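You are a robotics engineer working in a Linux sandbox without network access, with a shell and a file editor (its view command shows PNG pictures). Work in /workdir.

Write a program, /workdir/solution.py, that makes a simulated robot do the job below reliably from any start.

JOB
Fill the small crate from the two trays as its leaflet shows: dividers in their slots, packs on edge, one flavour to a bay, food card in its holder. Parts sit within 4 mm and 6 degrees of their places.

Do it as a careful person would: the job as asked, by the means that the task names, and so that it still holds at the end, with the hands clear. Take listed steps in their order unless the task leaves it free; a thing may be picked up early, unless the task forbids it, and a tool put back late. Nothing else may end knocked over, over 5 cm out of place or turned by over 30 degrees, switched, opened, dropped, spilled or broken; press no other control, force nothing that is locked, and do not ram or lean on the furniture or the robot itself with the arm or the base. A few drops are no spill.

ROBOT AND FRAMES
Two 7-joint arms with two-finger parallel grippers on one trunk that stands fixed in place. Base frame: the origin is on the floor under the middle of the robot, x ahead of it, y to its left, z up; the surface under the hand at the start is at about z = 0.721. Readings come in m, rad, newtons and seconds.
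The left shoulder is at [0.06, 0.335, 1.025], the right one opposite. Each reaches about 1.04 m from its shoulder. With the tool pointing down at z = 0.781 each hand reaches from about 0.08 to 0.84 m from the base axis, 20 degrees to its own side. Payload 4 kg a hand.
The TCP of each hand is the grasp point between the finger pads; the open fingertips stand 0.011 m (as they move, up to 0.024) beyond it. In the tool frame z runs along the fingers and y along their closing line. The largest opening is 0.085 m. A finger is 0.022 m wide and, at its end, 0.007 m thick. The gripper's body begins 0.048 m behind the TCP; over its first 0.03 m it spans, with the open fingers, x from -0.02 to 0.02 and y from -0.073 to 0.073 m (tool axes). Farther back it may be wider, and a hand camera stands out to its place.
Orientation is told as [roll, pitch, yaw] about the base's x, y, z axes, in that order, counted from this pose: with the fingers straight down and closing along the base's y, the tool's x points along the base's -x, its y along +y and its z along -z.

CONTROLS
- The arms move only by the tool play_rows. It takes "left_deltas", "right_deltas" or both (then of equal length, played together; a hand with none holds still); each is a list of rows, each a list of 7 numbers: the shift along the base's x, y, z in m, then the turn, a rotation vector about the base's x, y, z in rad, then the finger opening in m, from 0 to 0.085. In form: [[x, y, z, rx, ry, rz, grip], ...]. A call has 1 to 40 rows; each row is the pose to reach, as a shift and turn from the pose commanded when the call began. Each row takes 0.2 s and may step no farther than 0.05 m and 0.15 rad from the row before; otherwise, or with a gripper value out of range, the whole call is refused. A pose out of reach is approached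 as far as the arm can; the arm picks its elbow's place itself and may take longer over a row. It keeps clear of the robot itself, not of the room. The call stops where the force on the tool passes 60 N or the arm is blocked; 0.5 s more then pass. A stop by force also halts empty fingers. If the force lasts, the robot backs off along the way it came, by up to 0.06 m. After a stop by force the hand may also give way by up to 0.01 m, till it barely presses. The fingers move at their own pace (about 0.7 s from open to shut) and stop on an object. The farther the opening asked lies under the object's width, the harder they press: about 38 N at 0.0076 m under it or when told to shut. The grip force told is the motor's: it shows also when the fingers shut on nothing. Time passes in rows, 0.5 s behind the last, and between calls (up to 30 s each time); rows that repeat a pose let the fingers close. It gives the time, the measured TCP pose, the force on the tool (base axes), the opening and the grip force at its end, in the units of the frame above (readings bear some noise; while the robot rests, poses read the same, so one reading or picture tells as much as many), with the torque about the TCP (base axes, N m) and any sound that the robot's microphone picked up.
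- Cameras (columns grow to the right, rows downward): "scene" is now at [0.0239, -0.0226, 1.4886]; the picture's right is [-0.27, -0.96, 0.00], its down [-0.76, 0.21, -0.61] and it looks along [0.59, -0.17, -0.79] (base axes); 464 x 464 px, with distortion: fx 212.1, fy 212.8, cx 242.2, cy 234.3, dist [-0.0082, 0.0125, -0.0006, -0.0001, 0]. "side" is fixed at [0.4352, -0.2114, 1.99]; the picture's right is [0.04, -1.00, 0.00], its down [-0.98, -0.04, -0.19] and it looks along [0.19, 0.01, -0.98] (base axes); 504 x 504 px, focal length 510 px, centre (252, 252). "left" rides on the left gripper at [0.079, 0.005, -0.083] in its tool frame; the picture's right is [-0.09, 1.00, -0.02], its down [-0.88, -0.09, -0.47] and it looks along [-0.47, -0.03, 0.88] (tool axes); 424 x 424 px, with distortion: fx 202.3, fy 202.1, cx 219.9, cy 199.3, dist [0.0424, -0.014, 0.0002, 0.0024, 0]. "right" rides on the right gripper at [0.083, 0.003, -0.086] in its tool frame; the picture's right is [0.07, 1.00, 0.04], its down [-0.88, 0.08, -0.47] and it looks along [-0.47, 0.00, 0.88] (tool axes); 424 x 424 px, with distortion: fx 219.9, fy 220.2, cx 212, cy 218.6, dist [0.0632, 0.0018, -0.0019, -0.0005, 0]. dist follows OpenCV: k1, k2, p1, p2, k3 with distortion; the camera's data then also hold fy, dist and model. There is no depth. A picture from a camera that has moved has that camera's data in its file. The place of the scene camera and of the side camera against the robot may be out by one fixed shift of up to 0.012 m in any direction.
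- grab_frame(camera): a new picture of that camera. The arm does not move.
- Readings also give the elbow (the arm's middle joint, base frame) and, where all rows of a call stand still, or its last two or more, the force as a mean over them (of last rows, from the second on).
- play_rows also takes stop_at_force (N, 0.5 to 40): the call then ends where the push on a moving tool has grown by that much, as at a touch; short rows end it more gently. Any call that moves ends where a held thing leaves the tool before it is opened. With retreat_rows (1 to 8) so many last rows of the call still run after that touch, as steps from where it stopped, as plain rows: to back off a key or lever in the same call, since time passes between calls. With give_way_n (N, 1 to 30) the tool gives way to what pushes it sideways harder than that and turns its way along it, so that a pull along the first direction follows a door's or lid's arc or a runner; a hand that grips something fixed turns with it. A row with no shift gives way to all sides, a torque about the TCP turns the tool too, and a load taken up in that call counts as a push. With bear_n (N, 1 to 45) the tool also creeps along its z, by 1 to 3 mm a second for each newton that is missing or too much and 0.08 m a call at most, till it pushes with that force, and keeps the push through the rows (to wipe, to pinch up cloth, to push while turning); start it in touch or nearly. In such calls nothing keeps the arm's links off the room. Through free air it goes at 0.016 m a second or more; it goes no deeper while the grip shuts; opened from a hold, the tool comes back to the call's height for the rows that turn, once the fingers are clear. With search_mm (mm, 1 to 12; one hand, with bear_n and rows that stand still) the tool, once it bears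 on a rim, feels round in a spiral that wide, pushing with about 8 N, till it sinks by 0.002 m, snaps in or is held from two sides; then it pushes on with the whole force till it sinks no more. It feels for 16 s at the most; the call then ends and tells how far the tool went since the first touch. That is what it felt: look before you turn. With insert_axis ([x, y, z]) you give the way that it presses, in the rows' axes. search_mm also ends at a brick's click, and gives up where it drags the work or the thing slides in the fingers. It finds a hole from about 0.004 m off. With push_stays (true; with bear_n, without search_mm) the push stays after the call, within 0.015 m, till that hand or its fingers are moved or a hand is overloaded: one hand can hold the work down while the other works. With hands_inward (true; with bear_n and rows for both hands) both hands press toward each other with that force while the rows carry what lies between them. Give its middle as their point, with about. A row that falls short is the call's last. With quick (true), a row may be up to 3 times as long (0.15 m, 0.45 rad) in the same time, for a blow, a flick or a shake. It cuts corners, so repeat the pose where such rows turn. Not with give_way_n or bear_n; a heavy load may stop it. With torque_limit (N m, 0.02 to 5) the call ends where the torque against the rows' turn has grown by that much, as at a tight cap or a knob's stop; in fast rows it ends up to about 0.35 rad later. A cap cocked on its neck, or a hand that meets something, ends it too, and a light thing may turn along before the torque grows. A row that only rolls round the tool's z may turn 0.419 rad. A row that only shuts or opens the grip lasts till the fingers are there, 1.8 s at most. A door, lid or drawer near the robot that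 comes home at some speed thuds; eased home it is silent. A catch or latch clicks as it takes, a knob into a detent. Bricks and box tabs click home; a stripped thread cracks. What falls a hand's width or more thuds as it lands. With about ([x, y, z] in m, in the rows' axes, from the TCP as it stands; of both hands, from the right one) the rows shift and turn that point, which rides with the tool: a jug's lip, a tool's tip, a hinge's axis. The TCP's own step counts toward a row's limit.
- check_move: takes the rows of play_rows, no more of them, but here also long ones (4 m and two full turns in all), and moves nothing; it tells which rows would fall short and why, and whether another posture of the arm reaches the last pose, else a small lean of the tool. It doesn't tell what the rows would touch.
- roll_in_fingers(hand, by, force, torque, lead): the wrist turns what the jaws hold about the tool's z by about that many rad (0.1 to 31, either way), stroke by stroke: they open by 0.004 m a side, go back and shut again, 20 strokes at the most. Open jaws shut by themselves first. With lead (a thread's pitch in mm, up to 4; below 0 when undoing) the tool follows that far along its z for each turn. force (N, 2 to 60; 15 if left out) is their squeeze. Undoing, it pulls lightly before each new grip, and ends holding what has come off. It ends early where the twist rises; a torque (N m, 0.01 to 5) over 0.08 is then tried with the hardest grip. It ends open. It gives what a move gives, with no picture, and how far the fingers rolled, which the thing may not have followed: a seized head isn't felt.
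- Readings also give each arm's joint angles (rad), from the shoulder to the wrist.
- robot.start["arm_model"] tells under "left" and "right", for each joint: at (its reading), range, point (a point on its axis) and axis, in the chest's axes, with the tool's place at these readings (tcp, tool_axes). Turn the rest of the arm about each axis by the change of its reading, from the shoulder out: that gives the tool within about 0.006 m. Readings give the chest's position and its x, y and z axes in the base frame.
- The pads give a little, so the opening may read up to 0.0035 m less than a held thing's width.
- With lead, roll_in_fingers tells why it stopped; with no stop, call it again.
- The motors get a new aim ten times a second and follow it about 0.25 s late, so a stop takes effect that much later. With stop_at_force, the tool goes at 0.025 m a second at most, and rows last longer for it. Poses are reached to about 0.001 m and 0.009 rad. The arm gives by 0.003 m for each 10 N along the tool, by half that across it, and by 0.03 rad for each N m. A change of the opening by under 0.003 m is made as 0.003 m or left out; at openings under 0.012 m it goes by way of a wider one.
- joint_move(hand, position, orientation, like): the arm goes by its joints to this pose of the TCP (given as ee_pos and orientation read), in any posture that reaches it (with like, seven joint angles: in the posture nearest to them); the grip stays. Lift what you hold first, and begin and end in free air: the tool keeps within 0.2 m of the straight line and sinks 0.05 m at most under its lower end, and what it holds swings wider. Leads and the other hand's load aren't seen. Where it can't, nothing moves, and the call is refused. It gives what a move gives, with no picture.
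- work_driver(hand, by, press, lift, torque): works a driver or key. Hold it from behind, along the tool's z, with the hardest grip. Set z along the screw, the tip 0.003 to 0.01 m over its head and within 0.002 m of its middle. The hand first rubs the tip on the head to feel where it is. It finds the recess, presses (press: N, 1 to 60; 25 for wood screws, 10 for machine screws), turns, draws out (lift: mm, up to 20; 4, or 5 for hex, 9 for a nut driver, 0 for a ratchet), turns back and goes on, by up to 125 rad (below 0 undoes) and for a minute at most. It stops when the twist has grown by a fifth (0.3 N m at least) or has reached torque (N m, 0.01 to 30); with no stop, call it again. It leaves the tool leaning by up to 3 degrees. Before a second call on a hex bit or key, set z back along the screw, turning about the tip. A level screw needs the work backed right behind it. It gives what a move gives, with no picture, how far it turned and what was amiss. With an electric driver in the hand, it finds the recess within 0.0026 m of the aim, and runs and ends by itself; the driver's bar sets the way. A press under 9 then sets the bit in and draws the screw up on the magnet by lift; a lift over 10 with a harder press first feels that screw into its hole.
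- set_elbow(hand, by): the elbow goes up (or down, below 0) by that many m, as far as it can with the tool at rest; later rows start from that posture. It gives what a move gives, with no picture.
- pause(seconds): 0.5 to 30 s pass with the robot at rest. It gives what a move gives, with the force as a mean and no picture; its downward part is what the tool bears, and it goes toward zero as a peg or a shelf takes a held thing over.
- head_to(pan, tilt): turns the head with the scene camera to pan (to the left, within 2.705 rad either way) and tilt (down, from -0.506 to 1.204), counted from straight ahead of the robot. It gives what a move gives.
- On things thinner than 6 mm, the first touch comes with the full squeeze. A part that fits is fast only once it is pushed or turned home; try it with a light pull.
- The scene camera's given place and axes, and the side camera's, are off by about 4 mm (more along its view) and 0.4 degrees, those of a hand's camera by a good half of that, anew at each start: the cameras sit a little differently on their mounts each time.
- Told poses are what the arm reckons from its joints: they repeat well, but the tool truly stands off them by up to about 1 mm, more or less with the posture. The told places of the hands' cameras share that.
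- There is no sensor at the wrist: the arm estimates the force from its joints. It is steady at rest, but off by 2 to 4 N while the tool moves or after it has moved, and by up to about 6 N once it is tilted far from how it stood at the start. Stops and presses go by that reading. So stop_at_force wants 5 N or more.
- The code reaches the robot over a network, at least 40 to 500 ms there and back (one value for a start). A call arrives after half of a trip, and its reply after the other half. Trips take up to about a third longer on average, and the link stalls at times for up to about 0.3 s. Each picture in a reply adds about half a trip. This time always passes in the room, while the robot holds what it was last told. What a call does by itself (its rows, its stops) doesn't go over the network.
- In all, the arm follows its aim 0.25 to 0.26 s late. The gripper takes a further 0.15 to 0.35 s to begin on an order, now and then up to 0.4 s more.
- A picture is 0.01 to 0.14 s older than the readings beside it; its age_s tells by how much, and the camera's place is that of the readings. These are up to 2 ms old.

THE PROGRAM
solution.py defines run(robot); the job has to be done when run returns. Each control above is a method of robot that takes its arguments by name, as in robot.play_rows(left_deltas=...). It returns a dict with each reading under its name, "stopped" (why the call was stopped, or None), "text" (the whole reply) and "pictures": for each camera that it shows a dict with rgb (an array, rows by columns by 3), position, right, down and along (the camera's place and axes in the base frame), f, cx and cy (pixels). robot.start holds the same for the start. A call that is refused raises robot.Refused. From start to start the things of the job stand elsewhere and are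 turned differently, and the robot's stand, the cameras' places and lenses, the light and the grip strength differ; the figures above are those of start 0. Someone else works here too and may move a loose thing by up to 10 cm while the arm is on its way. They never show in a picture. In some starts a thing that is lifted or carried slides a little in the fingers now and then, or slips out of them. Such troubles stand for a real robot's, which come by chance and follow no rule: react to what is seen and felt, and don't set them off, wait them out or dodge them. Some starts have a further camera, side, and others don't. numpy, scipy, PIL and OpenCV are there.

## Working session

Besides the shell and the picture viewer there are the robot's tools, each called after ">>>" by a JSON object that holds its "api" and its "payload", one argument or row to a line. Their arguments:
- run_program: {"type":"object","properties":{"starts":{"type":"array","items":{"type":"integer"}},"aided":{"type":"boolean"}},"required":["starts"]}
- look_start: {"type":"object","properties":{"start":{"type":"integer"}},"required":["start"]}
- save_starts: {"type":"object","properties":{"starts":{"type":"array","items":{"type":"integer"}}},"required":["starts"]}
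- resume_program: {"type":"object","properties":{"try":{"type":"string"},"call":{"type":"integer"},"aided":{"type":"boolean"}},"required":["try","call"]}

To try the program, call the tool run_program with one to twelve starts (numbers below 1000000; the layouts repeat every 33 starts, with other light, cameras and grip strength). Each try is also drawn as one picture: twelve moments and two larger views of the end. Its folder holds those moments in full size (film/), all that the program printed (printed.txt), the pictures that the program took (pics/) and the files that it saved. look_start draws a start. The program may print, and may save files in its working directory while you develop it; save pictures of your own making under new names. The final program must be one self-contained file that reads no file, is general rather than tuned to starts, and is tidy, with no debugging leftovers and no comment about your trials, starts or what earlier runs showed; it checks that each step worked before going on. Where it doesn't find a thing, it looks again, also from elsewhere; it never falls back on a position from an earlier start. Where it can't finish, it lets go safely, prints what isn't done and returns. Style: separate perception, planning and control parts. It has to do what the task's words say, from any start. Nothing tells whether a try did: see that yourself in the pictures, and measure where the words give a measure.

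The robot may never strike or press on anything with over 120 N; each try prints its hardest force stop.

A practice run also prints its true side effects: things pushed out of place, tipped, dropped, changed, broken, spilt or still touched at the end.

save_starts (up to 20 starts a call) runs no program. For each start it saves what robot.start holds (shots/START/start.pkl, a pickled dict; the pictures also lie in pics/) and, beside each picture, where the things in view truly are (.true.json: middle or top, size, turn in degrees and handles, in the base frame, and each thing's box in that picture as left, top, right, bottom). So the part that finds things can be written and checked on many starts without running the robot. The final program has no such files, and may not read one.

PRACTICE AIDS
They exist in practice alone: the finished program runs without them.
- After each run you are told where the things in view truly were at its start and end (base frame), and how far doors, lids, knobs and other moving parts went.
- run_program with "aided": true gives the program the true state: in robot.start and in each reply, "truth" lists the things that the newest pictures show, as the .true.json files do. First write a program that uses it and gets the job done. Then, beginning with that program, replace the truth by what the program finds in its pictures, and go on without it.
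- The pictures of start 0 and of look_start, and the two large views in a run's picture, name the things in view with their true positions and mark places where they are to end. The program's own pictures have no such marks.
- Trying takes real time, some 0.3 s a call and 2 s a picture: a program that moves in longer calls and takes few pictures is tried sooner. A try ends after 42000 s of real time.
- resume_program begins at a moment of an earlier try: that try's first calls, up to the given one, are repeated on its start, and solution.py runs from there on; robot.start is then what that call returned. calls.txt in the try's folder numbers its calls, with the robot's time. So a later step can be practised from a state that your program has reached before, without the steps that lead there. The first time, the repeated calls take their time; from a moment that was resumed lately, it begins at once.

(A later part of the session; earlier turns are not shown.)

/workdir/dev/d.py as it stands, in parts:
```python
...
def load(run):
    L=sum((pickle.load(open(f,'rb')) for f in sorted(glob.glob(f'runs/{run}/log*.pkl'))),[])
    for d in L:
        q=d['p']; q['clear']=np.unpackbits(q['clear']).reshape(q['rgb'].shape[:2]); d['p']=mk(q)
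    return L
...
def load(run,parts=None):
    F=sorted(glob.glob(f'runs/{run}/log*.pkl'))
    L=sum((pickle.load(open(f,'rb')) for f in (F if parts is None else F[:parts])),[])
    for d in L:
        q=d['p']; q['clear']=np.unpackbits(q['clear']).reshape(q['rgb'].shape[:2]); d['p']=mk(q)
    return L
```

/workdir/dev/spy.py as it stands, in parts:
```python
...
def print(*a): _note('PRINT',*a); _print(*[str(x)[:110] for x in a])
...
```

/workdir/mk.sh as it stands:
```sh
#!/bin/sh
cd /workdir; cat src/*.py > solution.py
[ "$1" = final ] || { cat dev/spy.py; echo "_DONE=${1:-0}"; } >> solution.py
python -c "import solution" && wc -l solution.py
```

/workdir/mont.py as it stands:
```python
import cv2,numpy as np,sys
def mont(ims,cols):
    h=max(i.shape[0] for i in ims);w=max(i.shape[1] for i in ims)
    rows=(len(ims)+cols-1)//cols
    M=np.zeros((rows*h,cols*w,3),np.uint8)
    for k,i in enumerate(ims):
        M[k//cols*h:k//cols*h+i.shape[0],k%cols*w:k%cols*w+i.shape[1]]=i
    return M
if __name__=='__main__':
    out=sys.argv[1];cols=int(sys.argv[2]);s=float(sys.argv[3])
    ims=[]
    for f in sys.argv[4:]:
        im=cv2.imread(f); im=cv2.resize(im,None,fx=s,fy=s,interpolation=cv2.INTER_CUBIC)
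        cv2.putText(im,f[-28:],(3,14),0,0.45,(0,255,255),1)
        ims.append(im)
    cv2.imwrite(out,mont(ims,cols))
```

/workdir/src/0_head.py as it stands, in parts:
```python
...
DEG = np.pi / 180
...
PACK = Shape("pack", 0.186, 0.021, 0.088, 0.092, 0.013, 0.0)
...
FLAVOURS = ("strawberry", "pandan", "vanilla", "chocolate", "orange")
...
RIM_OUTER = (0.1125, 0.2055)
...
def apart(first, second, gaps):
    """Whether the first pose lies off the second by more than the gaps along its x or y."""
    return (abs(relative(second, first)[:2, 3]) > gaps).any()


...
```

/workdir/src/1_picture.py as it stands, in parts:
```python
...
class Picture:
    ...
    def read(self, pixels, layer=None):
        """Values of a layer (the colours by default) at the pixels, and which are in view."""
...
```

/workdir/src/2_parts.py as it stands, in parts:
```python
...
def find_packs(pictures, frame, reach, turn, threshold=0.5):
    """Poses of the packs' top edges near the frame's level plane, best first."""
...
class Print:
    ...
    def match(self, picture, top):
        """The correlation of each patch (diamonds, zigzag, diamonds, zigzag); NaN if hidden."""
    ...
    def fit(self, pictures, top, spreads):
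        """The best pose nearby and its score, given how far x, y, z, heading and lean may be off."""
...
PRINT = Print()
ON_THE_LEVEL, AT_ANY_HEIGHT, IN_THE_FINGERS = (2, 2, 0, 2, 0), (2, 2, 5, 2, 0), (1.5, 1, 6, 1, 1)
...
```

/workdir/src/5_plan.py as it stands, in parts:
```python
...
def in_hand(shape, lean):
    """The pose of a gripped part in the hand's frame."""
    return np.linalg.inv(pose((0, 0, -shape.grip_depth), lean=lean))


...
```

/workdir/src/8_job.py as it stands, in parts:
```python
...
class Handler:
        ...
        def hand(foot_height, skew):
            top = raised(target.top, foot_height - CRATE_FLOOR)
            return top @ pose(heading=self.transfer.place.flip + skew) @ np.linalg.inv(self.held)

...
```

```bash
cd /workdir && cat src/7_survey.py
```

```text
# ======================================================================================
# Keeping track of the work
# ======================================================================================

# Views for the left arm, mirrored for the right: the x and y aimed at in the crate's frame, the
# heading, the height of the fingertips over the rim and the lean, with angles in degrees.
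CRATE_VIEWS = ((0, 0.03, 0, 0.16, 0), (0, 0.10, 0, 0.10, 25), (0, 0.10, 55, 0.08, 0),
               (0, 0.10, -45, 0.09, 0), (0, 0.08, -90, 0.14, 20), (0, 0.12, -90, 0.10, -10))
RACK_VIEWS = ((-0.125, 0.04, -90, 0.09, 0), (-0.255, 0.04, -90, 0.09, 0), (-0.19, 0.06, 0, 0.11, 0))
TRAY_VIEWS = ((-0.10, 0.36, -90, 0.17, 0), (0.02, 0.37, -90, 0.15, 0))
SIDES = {"left": 1, "right": -1}

# Each further look for a thing is taken from other places and searches farther round.
Look = namedtuple("Look", "shift reach turn levels")
LOOKS = (Look((0, 0, 0), 0.0, 0.0, (0, TRAY_RIB)),
         Look((0.04, 0.06, 0.02), 0.10, 16 * DEG, (0, TRAY_RIB)),
         Look((-0.05, -0.06, 0.02), 0.10, 16 * DEG, (0, TRAY_RIB, 0.008, -0.008)))
SeenPack = namedtuple("SeenPack", "top wrapper tray")


def restock(known, packs):
    """A tray with these (pose, flavour) packs, which keeps the free slots of the known one."""
    slots = [top for top, _ in packs]
    if known and packs:
        def misfit(motion):
            agreed = sum(spot.holds == flavour and distance(motion @ spot.top, top) < 0.012
                         for spot in known.spots for top, flavour in packs)
            return distance(motion @ known.frame, known.frame) - agreed

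        motion = min((rigid_fit([spot.top], slots[:1]) for spot in known.spots), key=misfit)
        slots += [motion @ spot.top for spot in known.spots
                  if all(distance(motion @ spot.top, top) > 0.025 for top, _ in packs)]
    elif known:
        slots = [spot.top for spot in known.spots]
    order = sorted(range(len(slots)), key=lambda index: slots[index][0, 3])
    tray = Carrier(slots[order[len(order) // 2]], is_tray=True)
    for index in order:
        tray.add(relative(tray.frame, slots[index]), PACK,
                 holds=packs[index][1] if index < len(packs) else None,
                 nearer=tray.spots[-1] if tray.spots else None)
    return tray


def alone(top, shape, kind):
    """The spot of a part that stands by itself."""
    return Carrier(top).add(np.eye(4), shape, holds=kind)


def misplacement(top, place):
    """How far a part stands off its place, as a share of what the job allows."""
    turn = np.linalg.norm(turn_between(facing(top, place.top), place.top))
    return max(distance(top, place.top) / ALLOWED_SHIFT, turn / ALLOWED_TURN)


class Bench:
    """Where the crate and the parts are, kept up to date by the cameras."""

    def __init__(self, robot, arms):
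        self.robot, self.arms = robot, arms
        self.crate = Carrier(pose((WORK_AHEAD, 0, TABLE_GUESS)))
        self.places, self.stands = lay_out(self.crate)
        self.trays, self.racked, self.strays = {}, [], []
        self.layout = None

    @property
    def stock(self):
        """The trays' slots, full or free, and the parts that stand by themselves."""
        return ([spot for tray in self.trays.values() for spot in tray.spots]
                + [spot for spot in self.racked + self.strays if spot.holds])

    def knows_every_part(self):
        spots = self.places + self.stands + self.stock
        return sum(spot.holds is not None for spot in spots) == len(self.places)

    def wanted(self, shape):
        """The kinds of the parts of this shape that the crate's places still want."""
        return [place.wants for place in self.places if place.shape is shape and not place.holds]

    def views(self, name, table, frame):
        """Pictures by one hand from those views of the table that it reaches."""
        side, pictures = SIDES[name], []
        for x, y, heading, standoff, lean in table:
            hand = view_pose(name, apply(frame, (x, y * side, RIM_HEIGHT)),
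                             heading_of(frame) + heading * side * DEG, standoff, lean * DEG, frame)
            if hand is not None:
                arm = self.arms.use(name)
                arm.travel(hand, self.arms.height, WIDE_OPEN)
                pictures.append(arm.look())
        return pictures

    def survey(self, doubtful=None):
        """Look at everything, and see whether the doubtful place has got its part."""
        pictures = self.find_crate()
        if doubtful:
            doubtful.holds = doubtful.wants if self.inspect(doubtful, pictures[-1:]) else None
        self.strays = [alone(top, DIVIDER, DIVIDER.name) for top in self.stray_dividers(pictures)]
        count = len(self.wanted(DIVIDER) + self.wanted(CARD)) - len(self.strays)
        self.racked = self.seek(RACK_VIEWS, self.racked_parts, count)
        packs = self.stray_packs(pictures)
        count = len(self.wanted(PACK)) - len(packs)
        self.take_in_packs(packs + self.seek(TRAY_VIEWS, self.tray_packs, count))

    def spot_crate(self):
        """The crate's rough pose from the head, which turns if it does not see it."""
        guess = pose((WORK_AHEAD, 0, self.crate.frame[2, 3]))
        for head in (None, (0.0, 0.9), (0.5, 0.9), (-0.5, 0.9)):
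            if head:
                self.robot.head_to(pan=head[0], tilt=head[1])
            scene = [Picture(self.robot.grab_frame(camera="scene")["pictures"]["scene"])]
            crate, _ = search_crate(scene, guess, (0.25, 0.42), 40 * DEG, 0.016)
            crate, score = search_crate(scene, crate, (0.03, 0.03), 6 * DEG, 0.004)
            if score > 0.45:
                return crate
        raise Trouble("the small crate is not to be seen")

    def find_crate(self):
        """Fit the crate and calibrate the hands' cameras on its rim; gives the pictures."""
        for look, enough in zip(LOOKS, (0.75, 0.65, 0.5)):
            self.arms.park()
            crate = self.spot_crate()
            groups = [self.views(name, CRATE_VIEWS, shifted(crate, look.shift)) for name in SIDES]
            pictures = sum(groups, [])
            if not all(groups):
                continue
            crate, _ = search_crate(pictures, crate, (0.04, 0.032), 4 * DEG, 0.004,
                                    span(0.02, 0.004))
            crate, mounts, share = RIM.calibrate(groups, crate)
            if share > enough:
                break
        else:
            raise Trouble("the hands' cameras do not show the crate's rim")
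        self.crate.frame = crate
        self.layout = crate if self.layout is None else at_height(self.layout, crate[2, 3])
        self.arms.height = crate[2, 3] + RIM_HEIGHT + 0.04
        for arm, mount, group in zip(self.arms.arms.values(), mounts, groups):
            arm.mount, arm.tone.white = mount, white_of(group)
        return pictures

    def seek(self, table, find, count):
        """What a finder sees from the table's views, looking again while it is short of count."""
        found = []
        for look in LOOKS:
            if len(found) < count:
                pictures = {name: self.views(name, table, shifted(self.layout, look.shift))
                            for name in self.arms.working_first()}
                found = max(found, find(pictures, look), key=len)
        return found

    def over_crate(self, top):
        return not apart(top, self.crate.frame, RIM_OUTER)

    def is_placed(self, top, shape):
        return any(distance(top, place.top) < 0.012 for place in self.places
                   if place.holds and place.shape is shape)

    def stray_dividers(self, pictures):
        """Poses of the dividers that two pictures show in the crate but not in their slots."""
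        if not self.wanted(DIVIDER):
            return []
        level = raised(self.crate.frame, CRATE_FLOOR + DIVIDER.height)
        found = [pair for picture in pictures
                 if abs(heading_of(relative(level, picture.hand))) < 20 * DEG
                 for pair in find_dividers_across(picture, level)]
        return [top for _, top in keep_best(found, DIVIDER_GAPS) if not self.is_placed(top, DIVIDER)
                and sum(distance(top, other) < 0.005 for _, other in found) > 1]

    def stray_packs(self, pictures):
        """The packs that stand in the crate but not in their places."""
        level = raised(self.crate.frame, CRATE_FLOOR + PACK.height)
        tops = [PRINT.fit(pictures, top, ON_THE_LEVEL)[0]
                for _, top in find_packs(pictures, level, (0.03, RIM_INNER[1] - 0.008), 10 * DEG)
                if not self.is_placed(top, PACK)]
        return [SeenPack(top, wrapper_of(pictures, top), None) for top in tops]

    def racked_parts(self, pictures, look):
        """The spots of the card and the dividers that wait in front of the crate."""
        spots = []
        for shape in filter(self.wanted, (CARD, DIVIDER)):
            level = self.layout @ pose((-0.195, 0, shape.rest_top), np.pi / 2)
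            found = find_thin_parts(sum(pictures.values(), []), level,
                                    np.add((0.16, 0.07), look.reach), 9 * DEG + look.turn, shape)
            least = 0.38 if shape is CARD else 0.27
            tops = [top for score, top in found if score > least and not self.over_crate(top)
                    and all(apart(top, spot.top, (0.1, 0.006)) for spot in spots)]
            spots += [alone(top, shape, shape.name) for top in tops[:len(self.wanted(shape))]]
        return spots

    def tray_packs(self, pictures, look):
        """The packs beside the crate; one that stands too high or low is in no tray's slot."""
        packs = []
        for name, side in SIDES.items():
            level = self.layout @ pose((-0.06, 0.36 * side, PACK.rest_top), np.pi / 2)
            found = [pair for height in look.levels for pair in find_packs(
                pictures[name], raised(level, height), np.add((0.11, 0.22), look.reach),
                16 * DEG + look.turn) if not self.over_crate(pair[1])]
            for _, top in keep_best(found, PACK_GAPS):
                if abs((top - level)[2, 3]) > 0.001:
                    top = PRINT.fit(pictures[name], top, AT_ANY_HEIGHT)[0]
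                in_slot = abs((top - level)[2, 3]) < 0.005
                if in_slot:
                    top = PRINT.fit(pictures[name], at_height(top, level[2, 3]), ON_THE_LEVEL)[0]
                packs.append(SeenPack(top, wrapper_of(pictures[name], top), in_slot and name))
        return packs

    def take_in_packs(self, packs):
        flavours = name_flavours([pack.wrapper for pack in packs], self.wanted(PACK))
        named = [(pack, flavour) for pack, flavour in zip(packs, flavours) if flavour]
        self.strays += [alone(pack.top, PACK, flavour) for pack, flavour in named if not pack.tray]
        for name, arm in self.arms.arms.items():
            own = [(pack, flavour) for pack, flavour in named if pack.tray == name]
            arm.tone.vividness *= vividness_of([(pack.wrapper, flavour) for pack, flavour in own])
            if own or name in self.trays:
                self.trays[name] = restock(self.trays.get(name),
                                           [(pack.top, flavour) for pack, flavour in own])

    def follow_crate(self, picture, guess=None):
        """Refit the crate to a hand's picture; False unless it shows a long and a short side."""
        guess = self.crate.frame if guess is None else guess
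        for windows in ((2, 2), (6, 3, 2)):
            crate = RIM.fit(picture, guess, windows)
            if (RIM.support(picture, crate) >= (30, 22)).all():
                self.crate.frame = crate
                return True
        return False

    def regain_crate(self, picture):
        """Find the crate in a hand's picture after it has been moved."""
        crate, _ = search_crate([picture], self.crate.frame, (0.12, 0.12), 24 * DEG, 0.008)
        crate, _ = search_crate([picture], crate, (0.012, 0.012), 3 * DEG, 0.003)
        return self.follow_crate(picture, crate)

    @staticmethod
    def follow_tray(picture, tray):
        """Refit a tray to the packs in a hand's picture, and give those packs' own poses."""
        spots = [spot for spot in tray.spots if spot.holds]
        seen = {}
        for _, top in find_packs([picture], tray.frame, (0.025, 0.19), 4 * DEG):
            spot = min(spots, key=lambda spot: distance(spot.top, top), default=None)
            if spot and abs(relative(spot.top, top)[1, 3]) < 0.016:
                top = facing(PRINT.fit([picture], top, ON_THE_LEVEL)[0], spot.top)
                if looks_like(picture, top, spot.holds):
                    seen[spot] = top
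        if seen:
            tray.frame = rigid_fit([spot.top for spot in seen], seen.values()) @ tray.frame
        return seen

    def locate(self, picture, spot):
        """The pose of the part at this spot, or None where the picture does not show it."""
        if spot.carrier.is_tray:
            return self.follow_tray(picture, spot.carrier).get(spot)
        if spot.shape is not PACK:
            found = find_strips([picture], spot.top, (0, 0.007), 2.4 * DEG, spot.shape,
                                0.4 if spot.wants else 0.25)
            return found[0][1] if found else None
        for _, top in find_packs([picture], spot.top, (0.012, 0.011), 4 * DEG):
            top = PRINT.fit([picture], top, ON_THE_LEVEL)[0]
            if looks_like(picture, top, spot.holds or spot.wants):
                return top
        return None

    def sightings(self, place, pictures):
        """The last of the pictures, then new ones of a place in the crate, which join them."""
        yield from pictures[-1:]
        x, y = place.local[:2, 3]
        along = -np.degrees(heading_of(place.local))
        for name in sorted(SIDES, key=lambda name: -SIDES[name] * place.top[1, 3]):
            for aside, lean in ((0.0, 0), (-0.02, 20)):
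                view = (x, y * SIDES[name] + aside, along, 0.07, lean)
                for picture in self.views(name, [view], self.crate.frame):
                    pictures.append(picture)
                    yield picture

    def inspect(self, place, pictures):
        """Whether the right part sits in this place; in doubt it is seen from several sides."""
        shares = []
        for picture in self.sightings(place, pictures):
            self.follow_crate(picture)
            top = self.locate(picture, place)
            if top is not None:
                shares.append(misplacement(top, place))
                if np.median(shares) < 0.75:
                    break
        return bool(shares) and np.median(shares) < 1
```

```bash
cd /workdir && cat src/8_job.py; cat dev/spy.py
```

```text
# ======================================================================================
# Control: taking and setting down
# ======================================================================================

Openings = namedtuple("Openings", "astride tipping gripping releasing")
OPENINGS = {DIVIDER: Openings(0.016, 0.016, 0.0, 0.014), CARD: Openings(0.016, 0.016, 0.0, 0.014),
            PACK: Openings(0.032, 0.027, 0.018, 0.026)}
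TOUCH, FIRM_TOUCH = 8, 10
NUDGES = (0.0, 0.0013, -0.0013, 0.0026, -0.0026)


class Handler:
    """Carries out one transfer, checking each step by camera, force and finger opening."""

    def __init__(self, bench, transfer):
        self.bench, self.transfer = bench, transfer
        self.arm = bench.arms.use(transfer.arm)
        self.shape, self.kind = transfer.source.shape, transfer.source.holds
        self.openings = OPENINGS[self.shape]
        self.grasp = in_hand(self.shape, transfer.lean)
        self.held = self.origin = None

    def carry_out(self):
        try:
            self.put(self.take())
        except Trouble:
            self.let_go()
            raise

    def stations(self, top, way):
        return stations(top, self.shape, self.transfer.lean, way, self.bench.crate.frame)

    def over_target(self):
        """The stations at the target, given how the part sits in the fingers."""
        correction = self.grasp @ np.linalg.inv(self.held)
        return Stations(*(hand @ correction for hand in
                          self.stations(self.transfer.target.top, self.transfer.place)))

    def grips_part(self):
        return 0.88 * self.shape.thickness - 0.0008 < self.arm.width < self.shape.thickness + 0.003

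    def need(self, worked, doing):
        """Raise Slip if the held part has gone, else Trouble if the move did not work."""
        if self.held is not None and ("left the tool" in self.arm.stopped or not self.grips_part()):
            self.held = None
            raise Slip(f"the {self.shape.name} slipped out while {doing}")
        if not worked:
            raise Trouble(f"{doing}: {self.arm.stopped}")

    def take(self):
        """Look at the part, grip it and lift it clear; gives the picture."""
        arm, source, way = self.arm, self.transfer.source, self.transfer.pick
        self.need(arm.travel(self.stations(source.top, way).above, self.bench.arms.height,
                             self.openings.astride + 0.005 * abs(way.side)), "going to a part")
        picture = arm.look()
        top = self.bench.locate(picture, source)
        if top is None:
            raise Trouble(f"the {self.shape.name} is not to be seen where it stood")
        self.origin = at = self.stations(top, way)
        self.need(arm.move(at.above, at.astride, step=0.005, stop_at_force=FIRM_TOUCH),
                  "reaching down")
        if way.tilt or way.side != way.twist:
            self.need(arm.move(at.gripping, opening=self.openings.tipping, step=0.003,
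                               stop_at_force=FIRM_TOUCH), "tipping a pack")
        arm.set_opening(self.openings.gripping)
        if not self.grips_part():
            raise Trouble(f"the fingers did not close on the {self.shape.name}")
        self.held = self.grasp
        self.need(arm.move(at.drawn, at.lifted, step=0.012), "lifting")
        source.holds = None
        return picture

    def sight_target(self, outlook):
        """Carry the part near its target and refit the target's carrier; gives the picture."""
        arm, bench, carrier = self.arm, self.bench, self.transfer.target.carrier
        tried = []
        for _ in range(4):
            hand = self.over_target().lifted
            if not carrier.is_tray:
                hands = sighting_poses(arm.name, hand, outlook, carrier.frame)
                hand = next((hand for hand in hands
                             if all(distance(hand, other) > 0.035 for other in tried)), hand)
            self.need(arm.move(hand), "carrying")
            picture = arm.look()
            beyond = picture.past(self.held, self.shape)
            if carrier.is_tray:
                bench.follow_tray(beyond, carrier)
            if carrier.is_tray or bench.follow_crate(beyond):
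                return picture
            tried = [] if bench.regain_crate(beyond) else tried + [hand]
        raise Trouble("the crate's rim is not to be seen")

    def measure_held(self, picture):
        """See how the part sits in the fingers. A pack keeps its pose unless it has slid."""
        top = picture.hand @ self.held
        if self.shape is PACK:
            seen, score = PRINT.fit([picture], top, IN_THE_FINGERS)
            if score < 0.45:
                raise Trouble("the pack sits askew in the fingers")
            if distance(seen, top) > 0.003 or np.linalg.norm(turn_between(top, seen)) > 2 * DEG:
                self.held = relative(picture.hand, seen)
        else:
            shifts = span(0.022, 0.00025)
            shift = shifts[strip_end_costs(picture, top, self.shape, shifts).argmin()]
            if abs(shift) > 0.02:
                raise Trouble(f"the {self.shape.name} is gripped far off its middle")
            self.held = self.held @ pose((shift, 0, 0))

    def thread_divider(self):
        """Bring the divider's foot under the rim askew, where its ends have room, and square it."""
        arm, target = self.arm, self.transfer.target

        def hand(foot_height, skew):
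            top = raised(target.top, foot_height - CRATE_FLOOR)
            return top @ pose(heading=self.transfer.place.flip + skew) @ np.linalg.inv(self.held)

        over, under = RIM_HEIGHT + CLEARANCE, RIM_HEIGHT - 0.009
        skew = min((18 * DEG, -18 * DEG), key=lambda skew: np.linalg.norm(
            wrist_of(hand(over, skew)) - SHOULDERS[arm.name]))
        self.need(arm.move(hand(over, skew)), "carrying")
        self.need(arm.move(hand(under, skew), hand(under, 0), step=0.01, stop_at_force=TOUCH),
                  "bringing a divider in")

    def release_height(self):
        """How far over its rest a pack is let go, so that the fingers clear what stands by."""
        target = self.transfer.target
        if target.wants not in FLAVOURS:
            return 0.002 if self.shape is PACK else 0.0
        by_wall = abs(target.local[1, 3]) > RIM_INNER[1] - BAY_PITCH
        corner = FINGER_WIDTH / 2 * np.sin(self.transfer.lean) - np.linalg.inv(self.held)[2, 3]
        return corner + 0.002 + by_wall * (RIM_HEIGHT - target.local[2, 3])

    def lower(self, down):
        """Lower the part to its seat; where it lands on an edge, try a little to either side."""
        arm, seat = self.arm, down @ self.held
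        slack = 0.007 if self.shape is PACK else self.shape.grip_depth
        for nudge in NUDGES:
            down = seat @ pose((0, nudge, 0)) @ np.linalg.inv(self.held)
            if nudge:
                clear = raised(arm.hand, 0.007)
                self.need(arm.move(clear, at_height(down, clear[2, 3]), step=0.005), "lowering")
            arm.move(down, step=0.005, stop_at_force=TOUCH)
            self.need(arm.stopped != arm.SHORT, "lowering")
            if self.shape is PACK:
                self.measure_held(arm.look())
            if (arm.hand @ self.held - seat)[2, 3] < slack:
                return
        raise Trouble(f"the {self.shape.name} does not go down into its seat")

    def put(self, outlook):
        """Set the held part into the target and see that it stands there."""
        arm, bench, target = self.arm, self.bench, self.transfer.target
        self.measure_held(self.sight_target(outlook.past(self.held, self.shape)))
        if self.shape is DIVIDER:
            self.thread_divider()
        else:
            self.need(arm.move(self.over_target().lifted), "carrying")
        self.lower(raised(self.over_target().gripping, self.release_height()))
        arm.set_opening(self.openings.releasing if target.wants else self.openings.astride)
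        target.holds, self.held = self.kind, None
        self.need(arm.withdraw(target.top[2, 3] + HOVER + 0.02), "drawing the hand back")
        picture = arm.look()
        if not (bench.inspect(target, [picture]) if target.wants
                else bench.locate(picture, target) is not None):
            target.holds = None
            raise Trouble(f"the {self.shape.name} is not to be seen where it was set down")

    def let_go(self):
        """Set a held part back where it came from, then open the fingers and draw them clear."""
        arm, at = self.arm, self.origin
        if self.held is not None:
            high = raised(at.lifted, 0.03)
            arm.withdraw(high[2, 3])
            arm.move(high if reachable(arm.name, high) else at.lifted)
            arm.move(at.lifted, at.drawn, at.gripping, step=0.005, stop_at_force=FIRM_TOUCH)
        arm.set_opening(max(arm.opening, self.openings.tipping))
        arm.withdraw(self.bench.arms.height)


# ======================================================================================
# The job
# ======================================================================================

ATTEMPTS = 4
MOST_LEFT_OUT = 3


def fill(bench, place):
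    """Plan and carry out the transfers that fill a place, with a stray part if there is one."""
    stands = bench.stands[FLAVOURS.index(place.wants) + 1:] if place.shape is PACK else []
    stock = bench.stock
    if any(stray.holds == place.wants for stray in bench.strays):
        stock = [spot for spot in stock if spot.holds != place.wants or spot in bench.strays]
    route = Planner(bench.crate.frame).route(place, stock, stands)
    if route is None:
        raise Trouble("no such part is seen within reach")
    for transfer in route:
        Handler(bench, transfer).carry_out()


def fill_crate(bench):
    """Fill the places in the leaflet's order, looking everything over anew after trouble."""
    bench.survey()
    left_out = 0
    for place in bench.places:
        for _ in range(ATTEMPTS):
            try:
                if not place.holds:
                    fill(bench, place)
            except Trouble as trouble:
                print(f"{place.name}: {trouble}")
                if not (isinstance(trouble, Slip) and bench.knows_every_part()):
                    bench.survey(doubtful=place)
        left_out += not place.holds
        if left_out == MOST_LEFT_OUT:
            raise Trouble("too many parts could not be placed")


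def look_over(bench):
    """See that the card and the packs still sit right; the packs now hide the dividers."""
    pictures = []
    for place in reversed(bench.places):
        if place.holds and place.shape is not DIVIDER and not bench.inspect(place, pictures):
            place.holds = None


def run(robot):
    arms = Arms(robot)
    bench = Bench(robot, arms)
    try:
        fill_crate(bench)
        look_over(bench)
    except (Trouble, robot.Refused) as trouble:
        print(f"Stopped: {trouble}")
    arms.park()
    undone = [place.name for place in bench.places if not place.holds]
    print(f"Not in place: {', '.join(undone)}." if undone else "The crate is filled.")


# ---- development logging ----
import pickle as _pk, traceback as _tb, time as _time
_LOG=[]; _STATE={}
def _un(p):
    d={k:v for k,v in p.__dict__.items() if k!='grey'}; d['rgb']=d['rgb'].astype(np.uint8); d['clear']=np.packbits(d['clear']>.5); d['tone']=(p.tone.white,p.tone.vividness); return d
def _v(m): return '%.1f %.1f %.1f|%.1f %.1f %.1f'%(*(m[:3,3]*1e3),*(angles_of(m)/DEG))
def _note(*a): _STATE['f'].write(' '.join(str(x) for x in a)+'\n'); _STATE['f'].flush()
def _ttop(t):
    h={'card divider':.031,'food card':.035}.get(t['name'],.044)
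    return pose(np.array(t['centre'])+[0,0,h],t['yaw']*DEG)
def _true(top):
    T=[t for t in _STATE.get('truth') or [] if 'crate' not in t['name']]
    if not T: return ''
    t=min(T,key=lambda t:distance(_ttop(t),top))
    if distance(_ttop(t),top)>.02: return ''
    return ' TRUE %s %s t%s'%(t['name'][:4],_v(relative(top,facing(_ttop(t),top))),t.get('tilt'))
class _Spy:
    def __init__(s,r): s._r=r; s.start=r.start; s.Refused=r.Refused; s.n=0
    def __getattr__(s,k):
        f=getattr(s._r,k)
        def g(**kw):
            r=f(**kw); s.n+=1; _STATE['call']=s.n
            if 'time' in r: _STATE['time']=r['time']
            if r.get('truth'): _STATE['truth']=r['truth']
            if k=='play_rows':
                h='left' if 'left_deltas' in kw else 'right'
                odd=[l for l in r['text'].split('\n') if any(w in l for w in('reach','sound','thud','left the','slid'))]
                if r['stopped'] or odd: _note('  !',s.n,h,'t',r['time'],(r['stopped'] or '')[:75],[o[:90] for o in odd if o!=r['stopped']],r[h+'_contact_force'],'tip',(apply(np.linalg.inv(_STATE['bench'].crate.frame),r[h+'_ee_pos'])*1e3).round())
            return r
        return g
def _wrap(cls,name,after):
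    f=getattr(cls,name)
    def g(self,*a,**k):
        r=f(self,*a,**k); after(self,r,*a,**k); return r
    setattr(cls,name,g)
def _look(self,p):
    b=_STATE.get('bench'); p.index=len(_LOG)
    _LOG.append(dict(p=_un(p),arm=self.name,time=_STATE.get('time'),call=_STATE['call'],truth=_STATE.get('truth'),crate=b.crate.frame.copy(),width=self.width,squeeze=self.squeeze,tag=_STATE.get('tag')))
_wrap(Arm,'look',_look)
def _bench(s,r,*a):
    _STATE.update(bench=s)
    for p in s.places[:_DONE]: p.holds=p.wants
_wrap(Bench,'__init__',_bench)
_wrap(Rim,'calibrate',lambda s,r,*a:_note('calib share %.2f'%r[2]))
def _survey(s,r,*a,**k):
    _note('survey t',_STATE['time'],'crate',_v(s.crate.frame),*[np.r_[a.mount[:3]*1e3,a.mount[3:]/DEG,a.tone.vividness].round(1) for a in s.arms.arms.values()])
    for sp in s.stock: _note('   ',sp.holds,_v(relative(s.crate.frame,sp.top)),_true(sp.top))
_wrap(Bench,'survey',_survey)
def _handler(s,r,b,t):
    _STATE['tag']=(t.source.holds,t.lean,t.source.top.copy(),t.target.top.copy())
    _note('T call',_STATE['call'],'t',_STATE['time'],t.source.holds,t.arm,'lean',round(t.lean/DEG),np.round(np.array(t.pick)/DEG),np.round(np.array(t.place)/DEG),(relative(b.crate.frame,t.source.top)[:2,3]*1e3).round(),'>',(relative(b.crate.frame,t.target.top)[:2,3]*1e3).round())
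_wrap(Handler,'__init__',_handler)
def _flav(p,r,sp):
    k=sp.holds or sp.wants
    if k not in FLAVOURS: return ''
    m=flavour_misfits(wrapper_of([p],r)); return ' fl %.2f'%(m.pop(k)-min(m.values()))
def _locate(s,r,p,sp):
    _LOG[p.index].setdefault('spots',[]).append((sp.holds or sp.wants,sp.top.copy()))
    _note('  locate #%d'%p.index,sp.name or '','NONE' if r is None else _v(relative(sp.top,facing(r,sp.top)))+_flav(p,r,sp)+_true(r))
_wrap(Bench,'locate',_locate)
_mh=Handler.measure_held
def _measure(s,p):
    x=''
    if s.shape is PACK:
        t,sc=PRINT.fit([p],p.hand@s.held,IN_THE_FINGERS); x=_v(relative(p.hand@s.grasp,t))+' sc %.2f'%sc
    try: _mh(s,p)
    finally: _note('  held #%d'%p.index,x or _v(relative(s.grasp,s.held)),'w %.1f f %.0f'%(s.arm.width*1e3,s.arm.squeeze)+_true(s.arm.hand@s.grasp))
Handler.measure_held=_measure
_fc=Bench.follow_crate
def _follow(s,p,*a):
    c=s.crate.frame; r=_fc(s,p,*a); _note('  crate #%d'%p.index,r,_v(relative(c,s.crate.frame)),*RIM.support(p,s.crate.frame)); return r
Bench.follow_crate=_follow
def _moved(s,r,*t,**k):
    if r: _STATE.setdefault('err',[]).append((distance(s.hand,t[-1])*1e3,np.linalg.norm(turn_between(s.hand,t[-1]))/DEG,k.get('step',.036)))
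_wrap(Arm,'move',_moved)
_print=print
def print(*a): _note('PRINT',*a); _print(*[str(x)[:110] for x in a])
_run=run
def run(robot):
    _STATE['f']=open('notes.txt','w'); _STATE['call']=0
    try: _run(_Spy(robot))
    except Exception: _note(_tb.format_exc()); _print(_tb.format_exc()[-200:])
    e=np.array(_STATE['err'])
    _note('end t',_STATE.get('time'),'cpu',_time.process_time(),'err',[(k,np.percentile(e[e[:,2]==k,:2],[50,100],axis=0).round(2).ravel().tolist()) for k in (.005,.036) if (e[:,2]==k).any()])
    for i in range(0,len(_LOG),50): _pk.dump(_LOG[i:i+50],open('log%02d.pkl'%(i//50),'wb'))
```

```bash
cd /workdir && ./mk.sh && cat dev/d.py dev/b.py dev/ed.py dev/vv.py dev/n.sh dev/g.py dev/mkt.sh; ls dev runs | head -150
```

```text
1670 solution.py
import sys,pickle,time,glob,os; sys.path.insert(0,'.')
exec(''.join(open(f).read() for f in sorted(glob.glob('src/*.py'))))
from mont import mont
np.set_printoptions(precision=2,suppress=True,linewidth=170)
def mk(d):
    p=Picture.__new__(Picture); p.__dict__.update(d); p.rgb=p.rgb.astype(np.float32); p.clear=p.clear.astype(np.float32); p.tone=Tone(*d['tone']) if 'tone' in d else Tone(d['white']); return p
def un(p):
    d={k:v for k,v in p.__dict__.items() if k!='grey'}; d['rgb']=d['rgb'].astype(np.uint8); d['clear']=d['clear'].astype(np.uint8); return d
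def show(im,g=0.7): return (np.clip(im/255.,0,1)**g*255).astype(np.uint8)[:,:,::-1].copy()
def surveys():
    for f in sorted(glob.glob('v/cal_*.pkl')):
        crate,out,T=pickle.load(open(f,'rb')); yield f[6:-4],crate,[(t,mk(d)) for t,d in out],T
def top(t):
    h={'card divider':.031,'food card':.035}.get(t['name'],.044)
    return pose(np.array(t['centre'])+[0,0,h],t['yaw']*DEG)

import json
def truth(s):
    th={}
    for c in ['scene','side','left','right']:
        try:
            for t in json.load(open(f'shots/{s}/pics/000_{c}.true.json'))['things']:
                th[(t['name'],tuple(t['centre']))]=t
        except FileNotFoundError: pass
    return list(th.values())
def true_crate(T):
    cr=[t for t in T if 'small' in t['name']][0]
    return pose(np.array(cr['centre'])-[0,0,.05],wrap(cr['yaw']+90,180)*DEG)@pose((.004,0,0))
def load(run):
    L=sum((pickle.load(open(f,'rb')) for f in sorted(glob.glob(f'runs/{run}/log*.pkl'))),[])
    for d in L:
        q=d['p']; q['clear']=np.unpackbits(q['clear']).reshape(q['rgb'].shape[:2]); d['p']=mk(q)
    return L
def calibrated(L):
    for h in SIDES:
        last=[d['p'] for d in L if d['arm']==h and d['tag']]
        if last:
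            m=relative(last[0].told,last[0].camera)
            for d in L:
                if d['arm']==h and not d['tag']: d['p'].camera=d['p'].told@m; d['p'].white=last[0].white
    return L
def load(run,parts=None):
    F=sorted(glob.glob(f'runs/{run}/log*.pkl'))
    L=sum((pickle.load(open(f,'rb')) for f in (F if parts is None else F[:parts])),[])
    for d in L:
        q=d['p']; q['clear']=np.unpackbits(q['clear']).reshape(q['rgb'].shape[:2]); d['p']=mk(q)
    return L
exec(open('dev/d.py').read())
class A: pass
def bench_at(L,i0):
    b=Bench(None,None); crate=L[i0]['crate'] if L[i0]['tag'] else [d for d in L if d['tag']][0]['crate']
    G=[[d['p'] for d in L[i0:i0+12] if d['arm']==h] for h in SIDES]
    c,m,sh=RIM.calibrate(G,crate); b.crate.frame=b.layout=c
    for h,g,mm in zip(SIDES,G,m):
        w=white_of(g)
        for d in L[i0:]:
            if d['arm']==h: d['p'].tone=Tone(w); d['p'].set_mount(mm)
    return b,sum(G,[]),sh
def fm(c,t): r=relative(c,t); return '(%.1f %.1f %.1f|%.1f)'%(*r[:3,3]*1e3,heading_of(r)/DEG)
def sub(f,a,b):
    s=open(f).read(); assert s.count(a)==1,(f,a,s.count(a)); open(f,'w').write(s.replace(a,b))
def between(f,a,b,new):
    s=open(f).read(); i=s.index(a); j=s.index(b,i+1) if b else len(s); open(f,'w').write(s[:i]+new+s[j:])
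exec(open('dev/d.py').read())
def entry(run,i):
    d=pickle.load(open(f'runs/{run}/log{i//50:02d}.pkl','rb'))[i%50]
    q=d['p']; q['clear']=np.unpackbits(q['clear']).reshape(q['rgb'].shape[:2]); d['p']=mk(q); return d
def runname(r): return r if '_' in r else sorted(glob.glob(f'runs/*_start{r}/log00.pkl'))[-1][5:-10]
if sys.argv[0].endswith('vv.py'):
    s=float(sys.argv[2]); ims=[]
    for a in sys.argv[3:]:
        r,I=a.split(':')
        for i in I.split(','):
            im=cv2.resize(show(entry(runname(r),int(i))['p'].rgb,.8),None,fx=s,fy=s,interpolation=cv2.INTER_CUBIC); cv2.putText(im,r+':'+i,(3,14),0,.5,(0,255,255),1); ims.append(im)
    if os.path.exists('v/a.png'): os.remove('v/a.png')
    cv2.imwrite('v/a.png',mont(ims,int(sys.argv[1])))
#!/bin/sh
sed 's/|-\?0.0 -\?0.0 -\?0.0//; s/ 0.0 -0.0 t0//; s/\[ *-\?0\. *-\?0\. *-\?0\. *-\?0\.\]/./g; s/-0\.0\b/0/g; s/\b0\.0\b/0/g; s/stopped in //; s/the force on the tool changed by as much as[ a-z]*/FORCE/; s/the held thing left the tool; the commanded p[a-z]*/SLIP/; s/  */ /g'| cut -c1-150
import re,sys,glob,numpy as np
for f in sorted(glob.glob(f'runs/{sys.argv[1]}*/notes.txt')):
    out={}; arm=None
    for l in open(f):
        if l.startswith('T call'): w=l.split(); kind,arm=w[5],('left' if ' left ' in l else 'right'); first=True
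        m=re.search(r'sc ([\d.]+) w ([\d.]+) f (\d+)',l)
        if m and first: out.setdefault(arm,[]).append('%s/%s'%(m[2],m[3])); first=False
    print(f[5:-10]); [print('   ',k,*v[:14]) for k,v in sorted(out.items())]
#!/bin/sh
cd /workdir; cat src/*.py $1 > solution.py; python -c "import solution"
dev:
b.py
d.py
ed.py
fit0.py
g.py
geo.py
job_survey.py
kin.py
m1.py
m2.py
m3.py
m4.py
m5.py
m6.py
mkt.sh
n.sh
p1.py
p2.py
spy.py
src_v12
t1.py
t10.py
t11.py
t12.py
t13.py
t14.py
t15.py
t16.py
t17.py
t18.py
t19.py
t2.py
t20.py
t21.py
t22.py
t23.py
t24.py
t3.py
t4.py
t5.py
t6.py
t7.py
t8.py
t9.py
v.py
vv.py
x1.py
x2.py
x3.py
x4.py
x5.py
xlib.py

runs:
003_start21
004_start7
005_start3
006_start15
006_start31
007_start15
008_start0
009_start33
009_start37
009_start47
009_start50
009_start59
009_start61
009_start65
010_start4
010_start7
011_start0
011_start4
011_start7
012_start0
012_start1
012_start13
012_start14
012_start19
012_start21
012_start23
012_start26
012_start6
012_start8
013_start13
013_start26
013_start6
013_start8
014_start6
015_start6
016_start13
017_start13
018_start13
019_start100
019_start105
019_start113
019_start118
019_start119
019_start120
019_start122
019_start129
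019_start131
019_start99
020_start120
021_start131
022_start120
023_start120
024_start120
025_start120
026_start120
027_start118
027_start119
028_start118
028_start119
028_start131
029_start118
029_start120
030_start118
030_start120
031_start118
031_start120
```

```bash
cd /workdir && cp -r src dev/src_v19 && python dev/vv.py 2 1.6 019_start119:90 019_start100:124,151 019_start118:57
```

```text
(no output)
```

View /workdir/v/a.png

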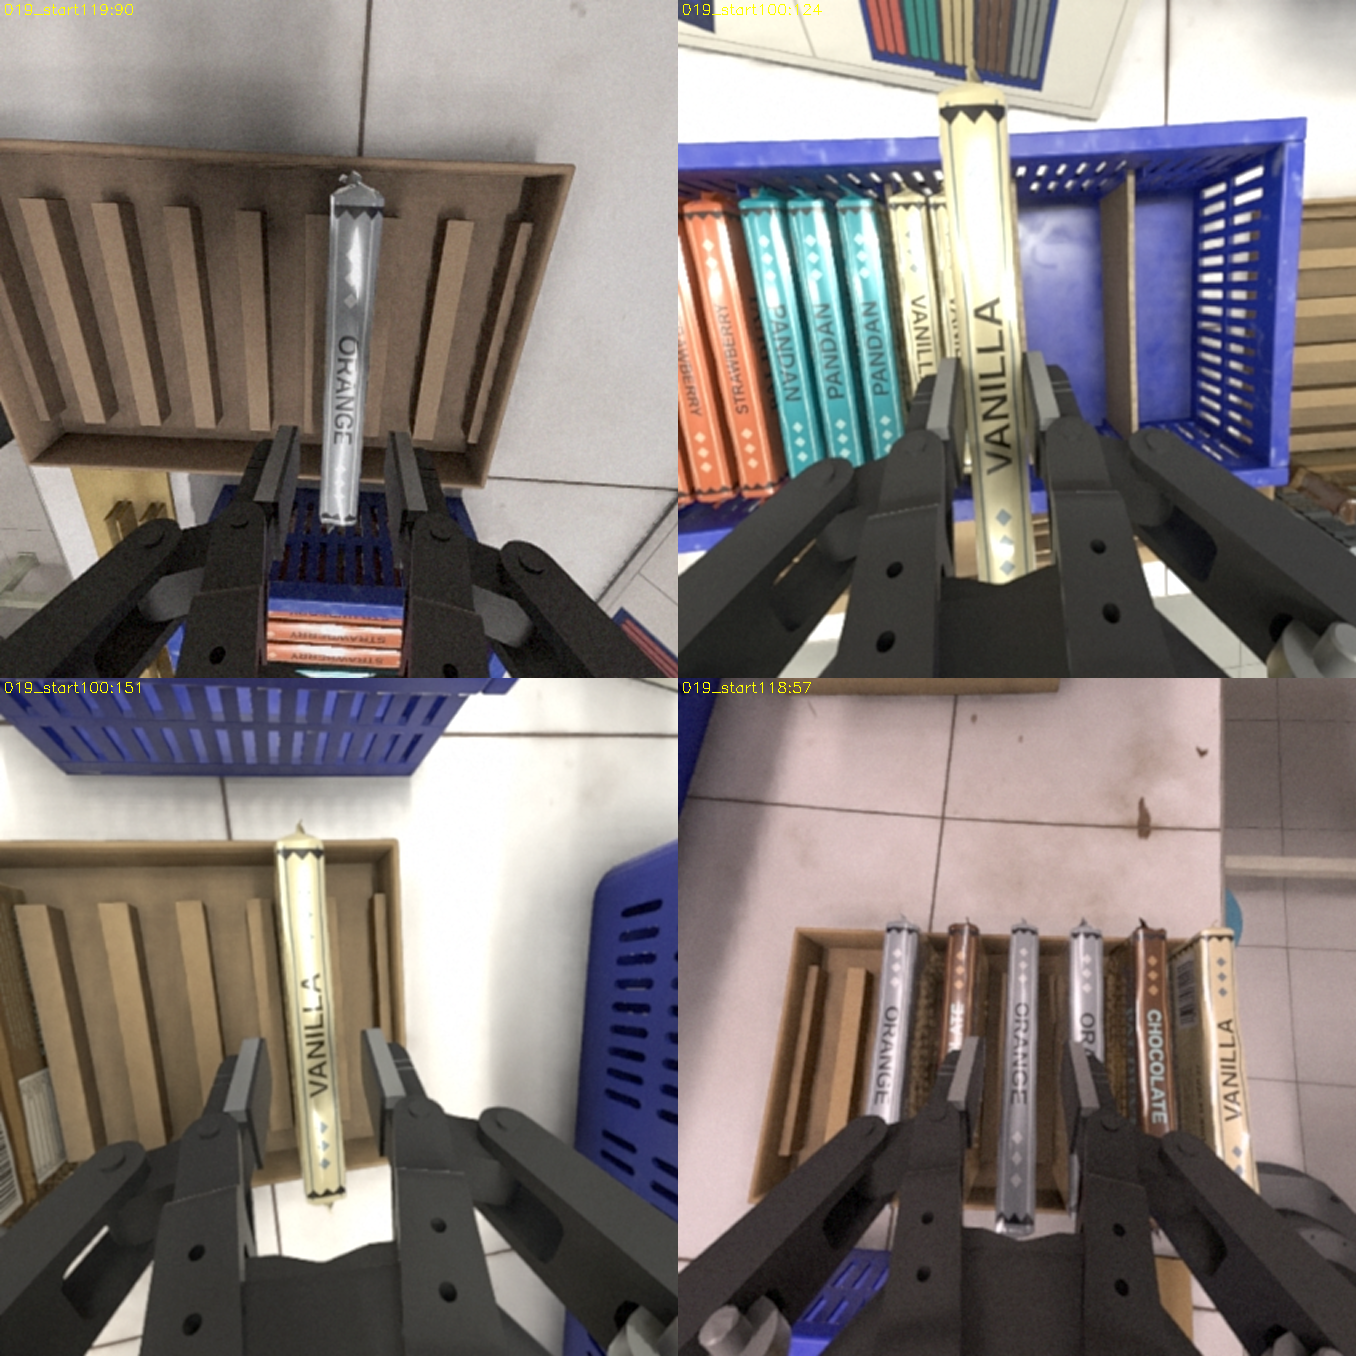

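```bash
cd /workdir && cat > dev/t25.py <<'E'
exec(open('dev/d.py').read())
# dataset of pack sightings: (run, index, kind, what, top)
out=[]
for r in sorted(glob.glob('runs/019_*/log00.pkl'))+sorted(glob.glob('runs/012_*/log00.pkl')):
    run=r[5:-10]; L=load(run); notes=open(f'runs/{run}/notes.txt').read()
    import re
    held=set(int(m) for m in re.findall(r'held #(\d+) [^\n]* sc ',notes))
    for i,d in enumerate(L):
        p=d['p']
        for kind,t in d.get('spots',[]):
            if kind in FLAVOURS:
                f=find_packs([p],t,(0.025,0.016),4*DEG,0.15)
                incr=not apart(t,d['crate'],RIM_OUTER)
                if f:
                    tt,sc=PRINT.fit([p],f[0][1],ON_THE_LEVEL)
                    out.append((run,i,kind,'crate' if incr else 'tray',t,tt,f[0][0],sc,PRINT.match(p,tt)))
                else: out.append((run,i,kind,'crate' if incr else 'tray',t,t,0,0,PRINT.match(p,t)))
        if i in held:
            t=p.hand@in_hand(PACK,d['tag'][1]); tt,sc=PRINT.fit([p],t,IN_THE_FINGERS)
            out.append((run,i,d['tag'][0],'held',t,tt,sc,sc,PRINT.match(p,tt)))
    print(run,len(out),flush=True)
pickle.dump(out,open('v/sight.pkl','wb'))
E
timeout 570 python dev/t25.py 2>&1 | tail -3
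```

```text
019_start129 743
019_start131 874
019_start99 971
```

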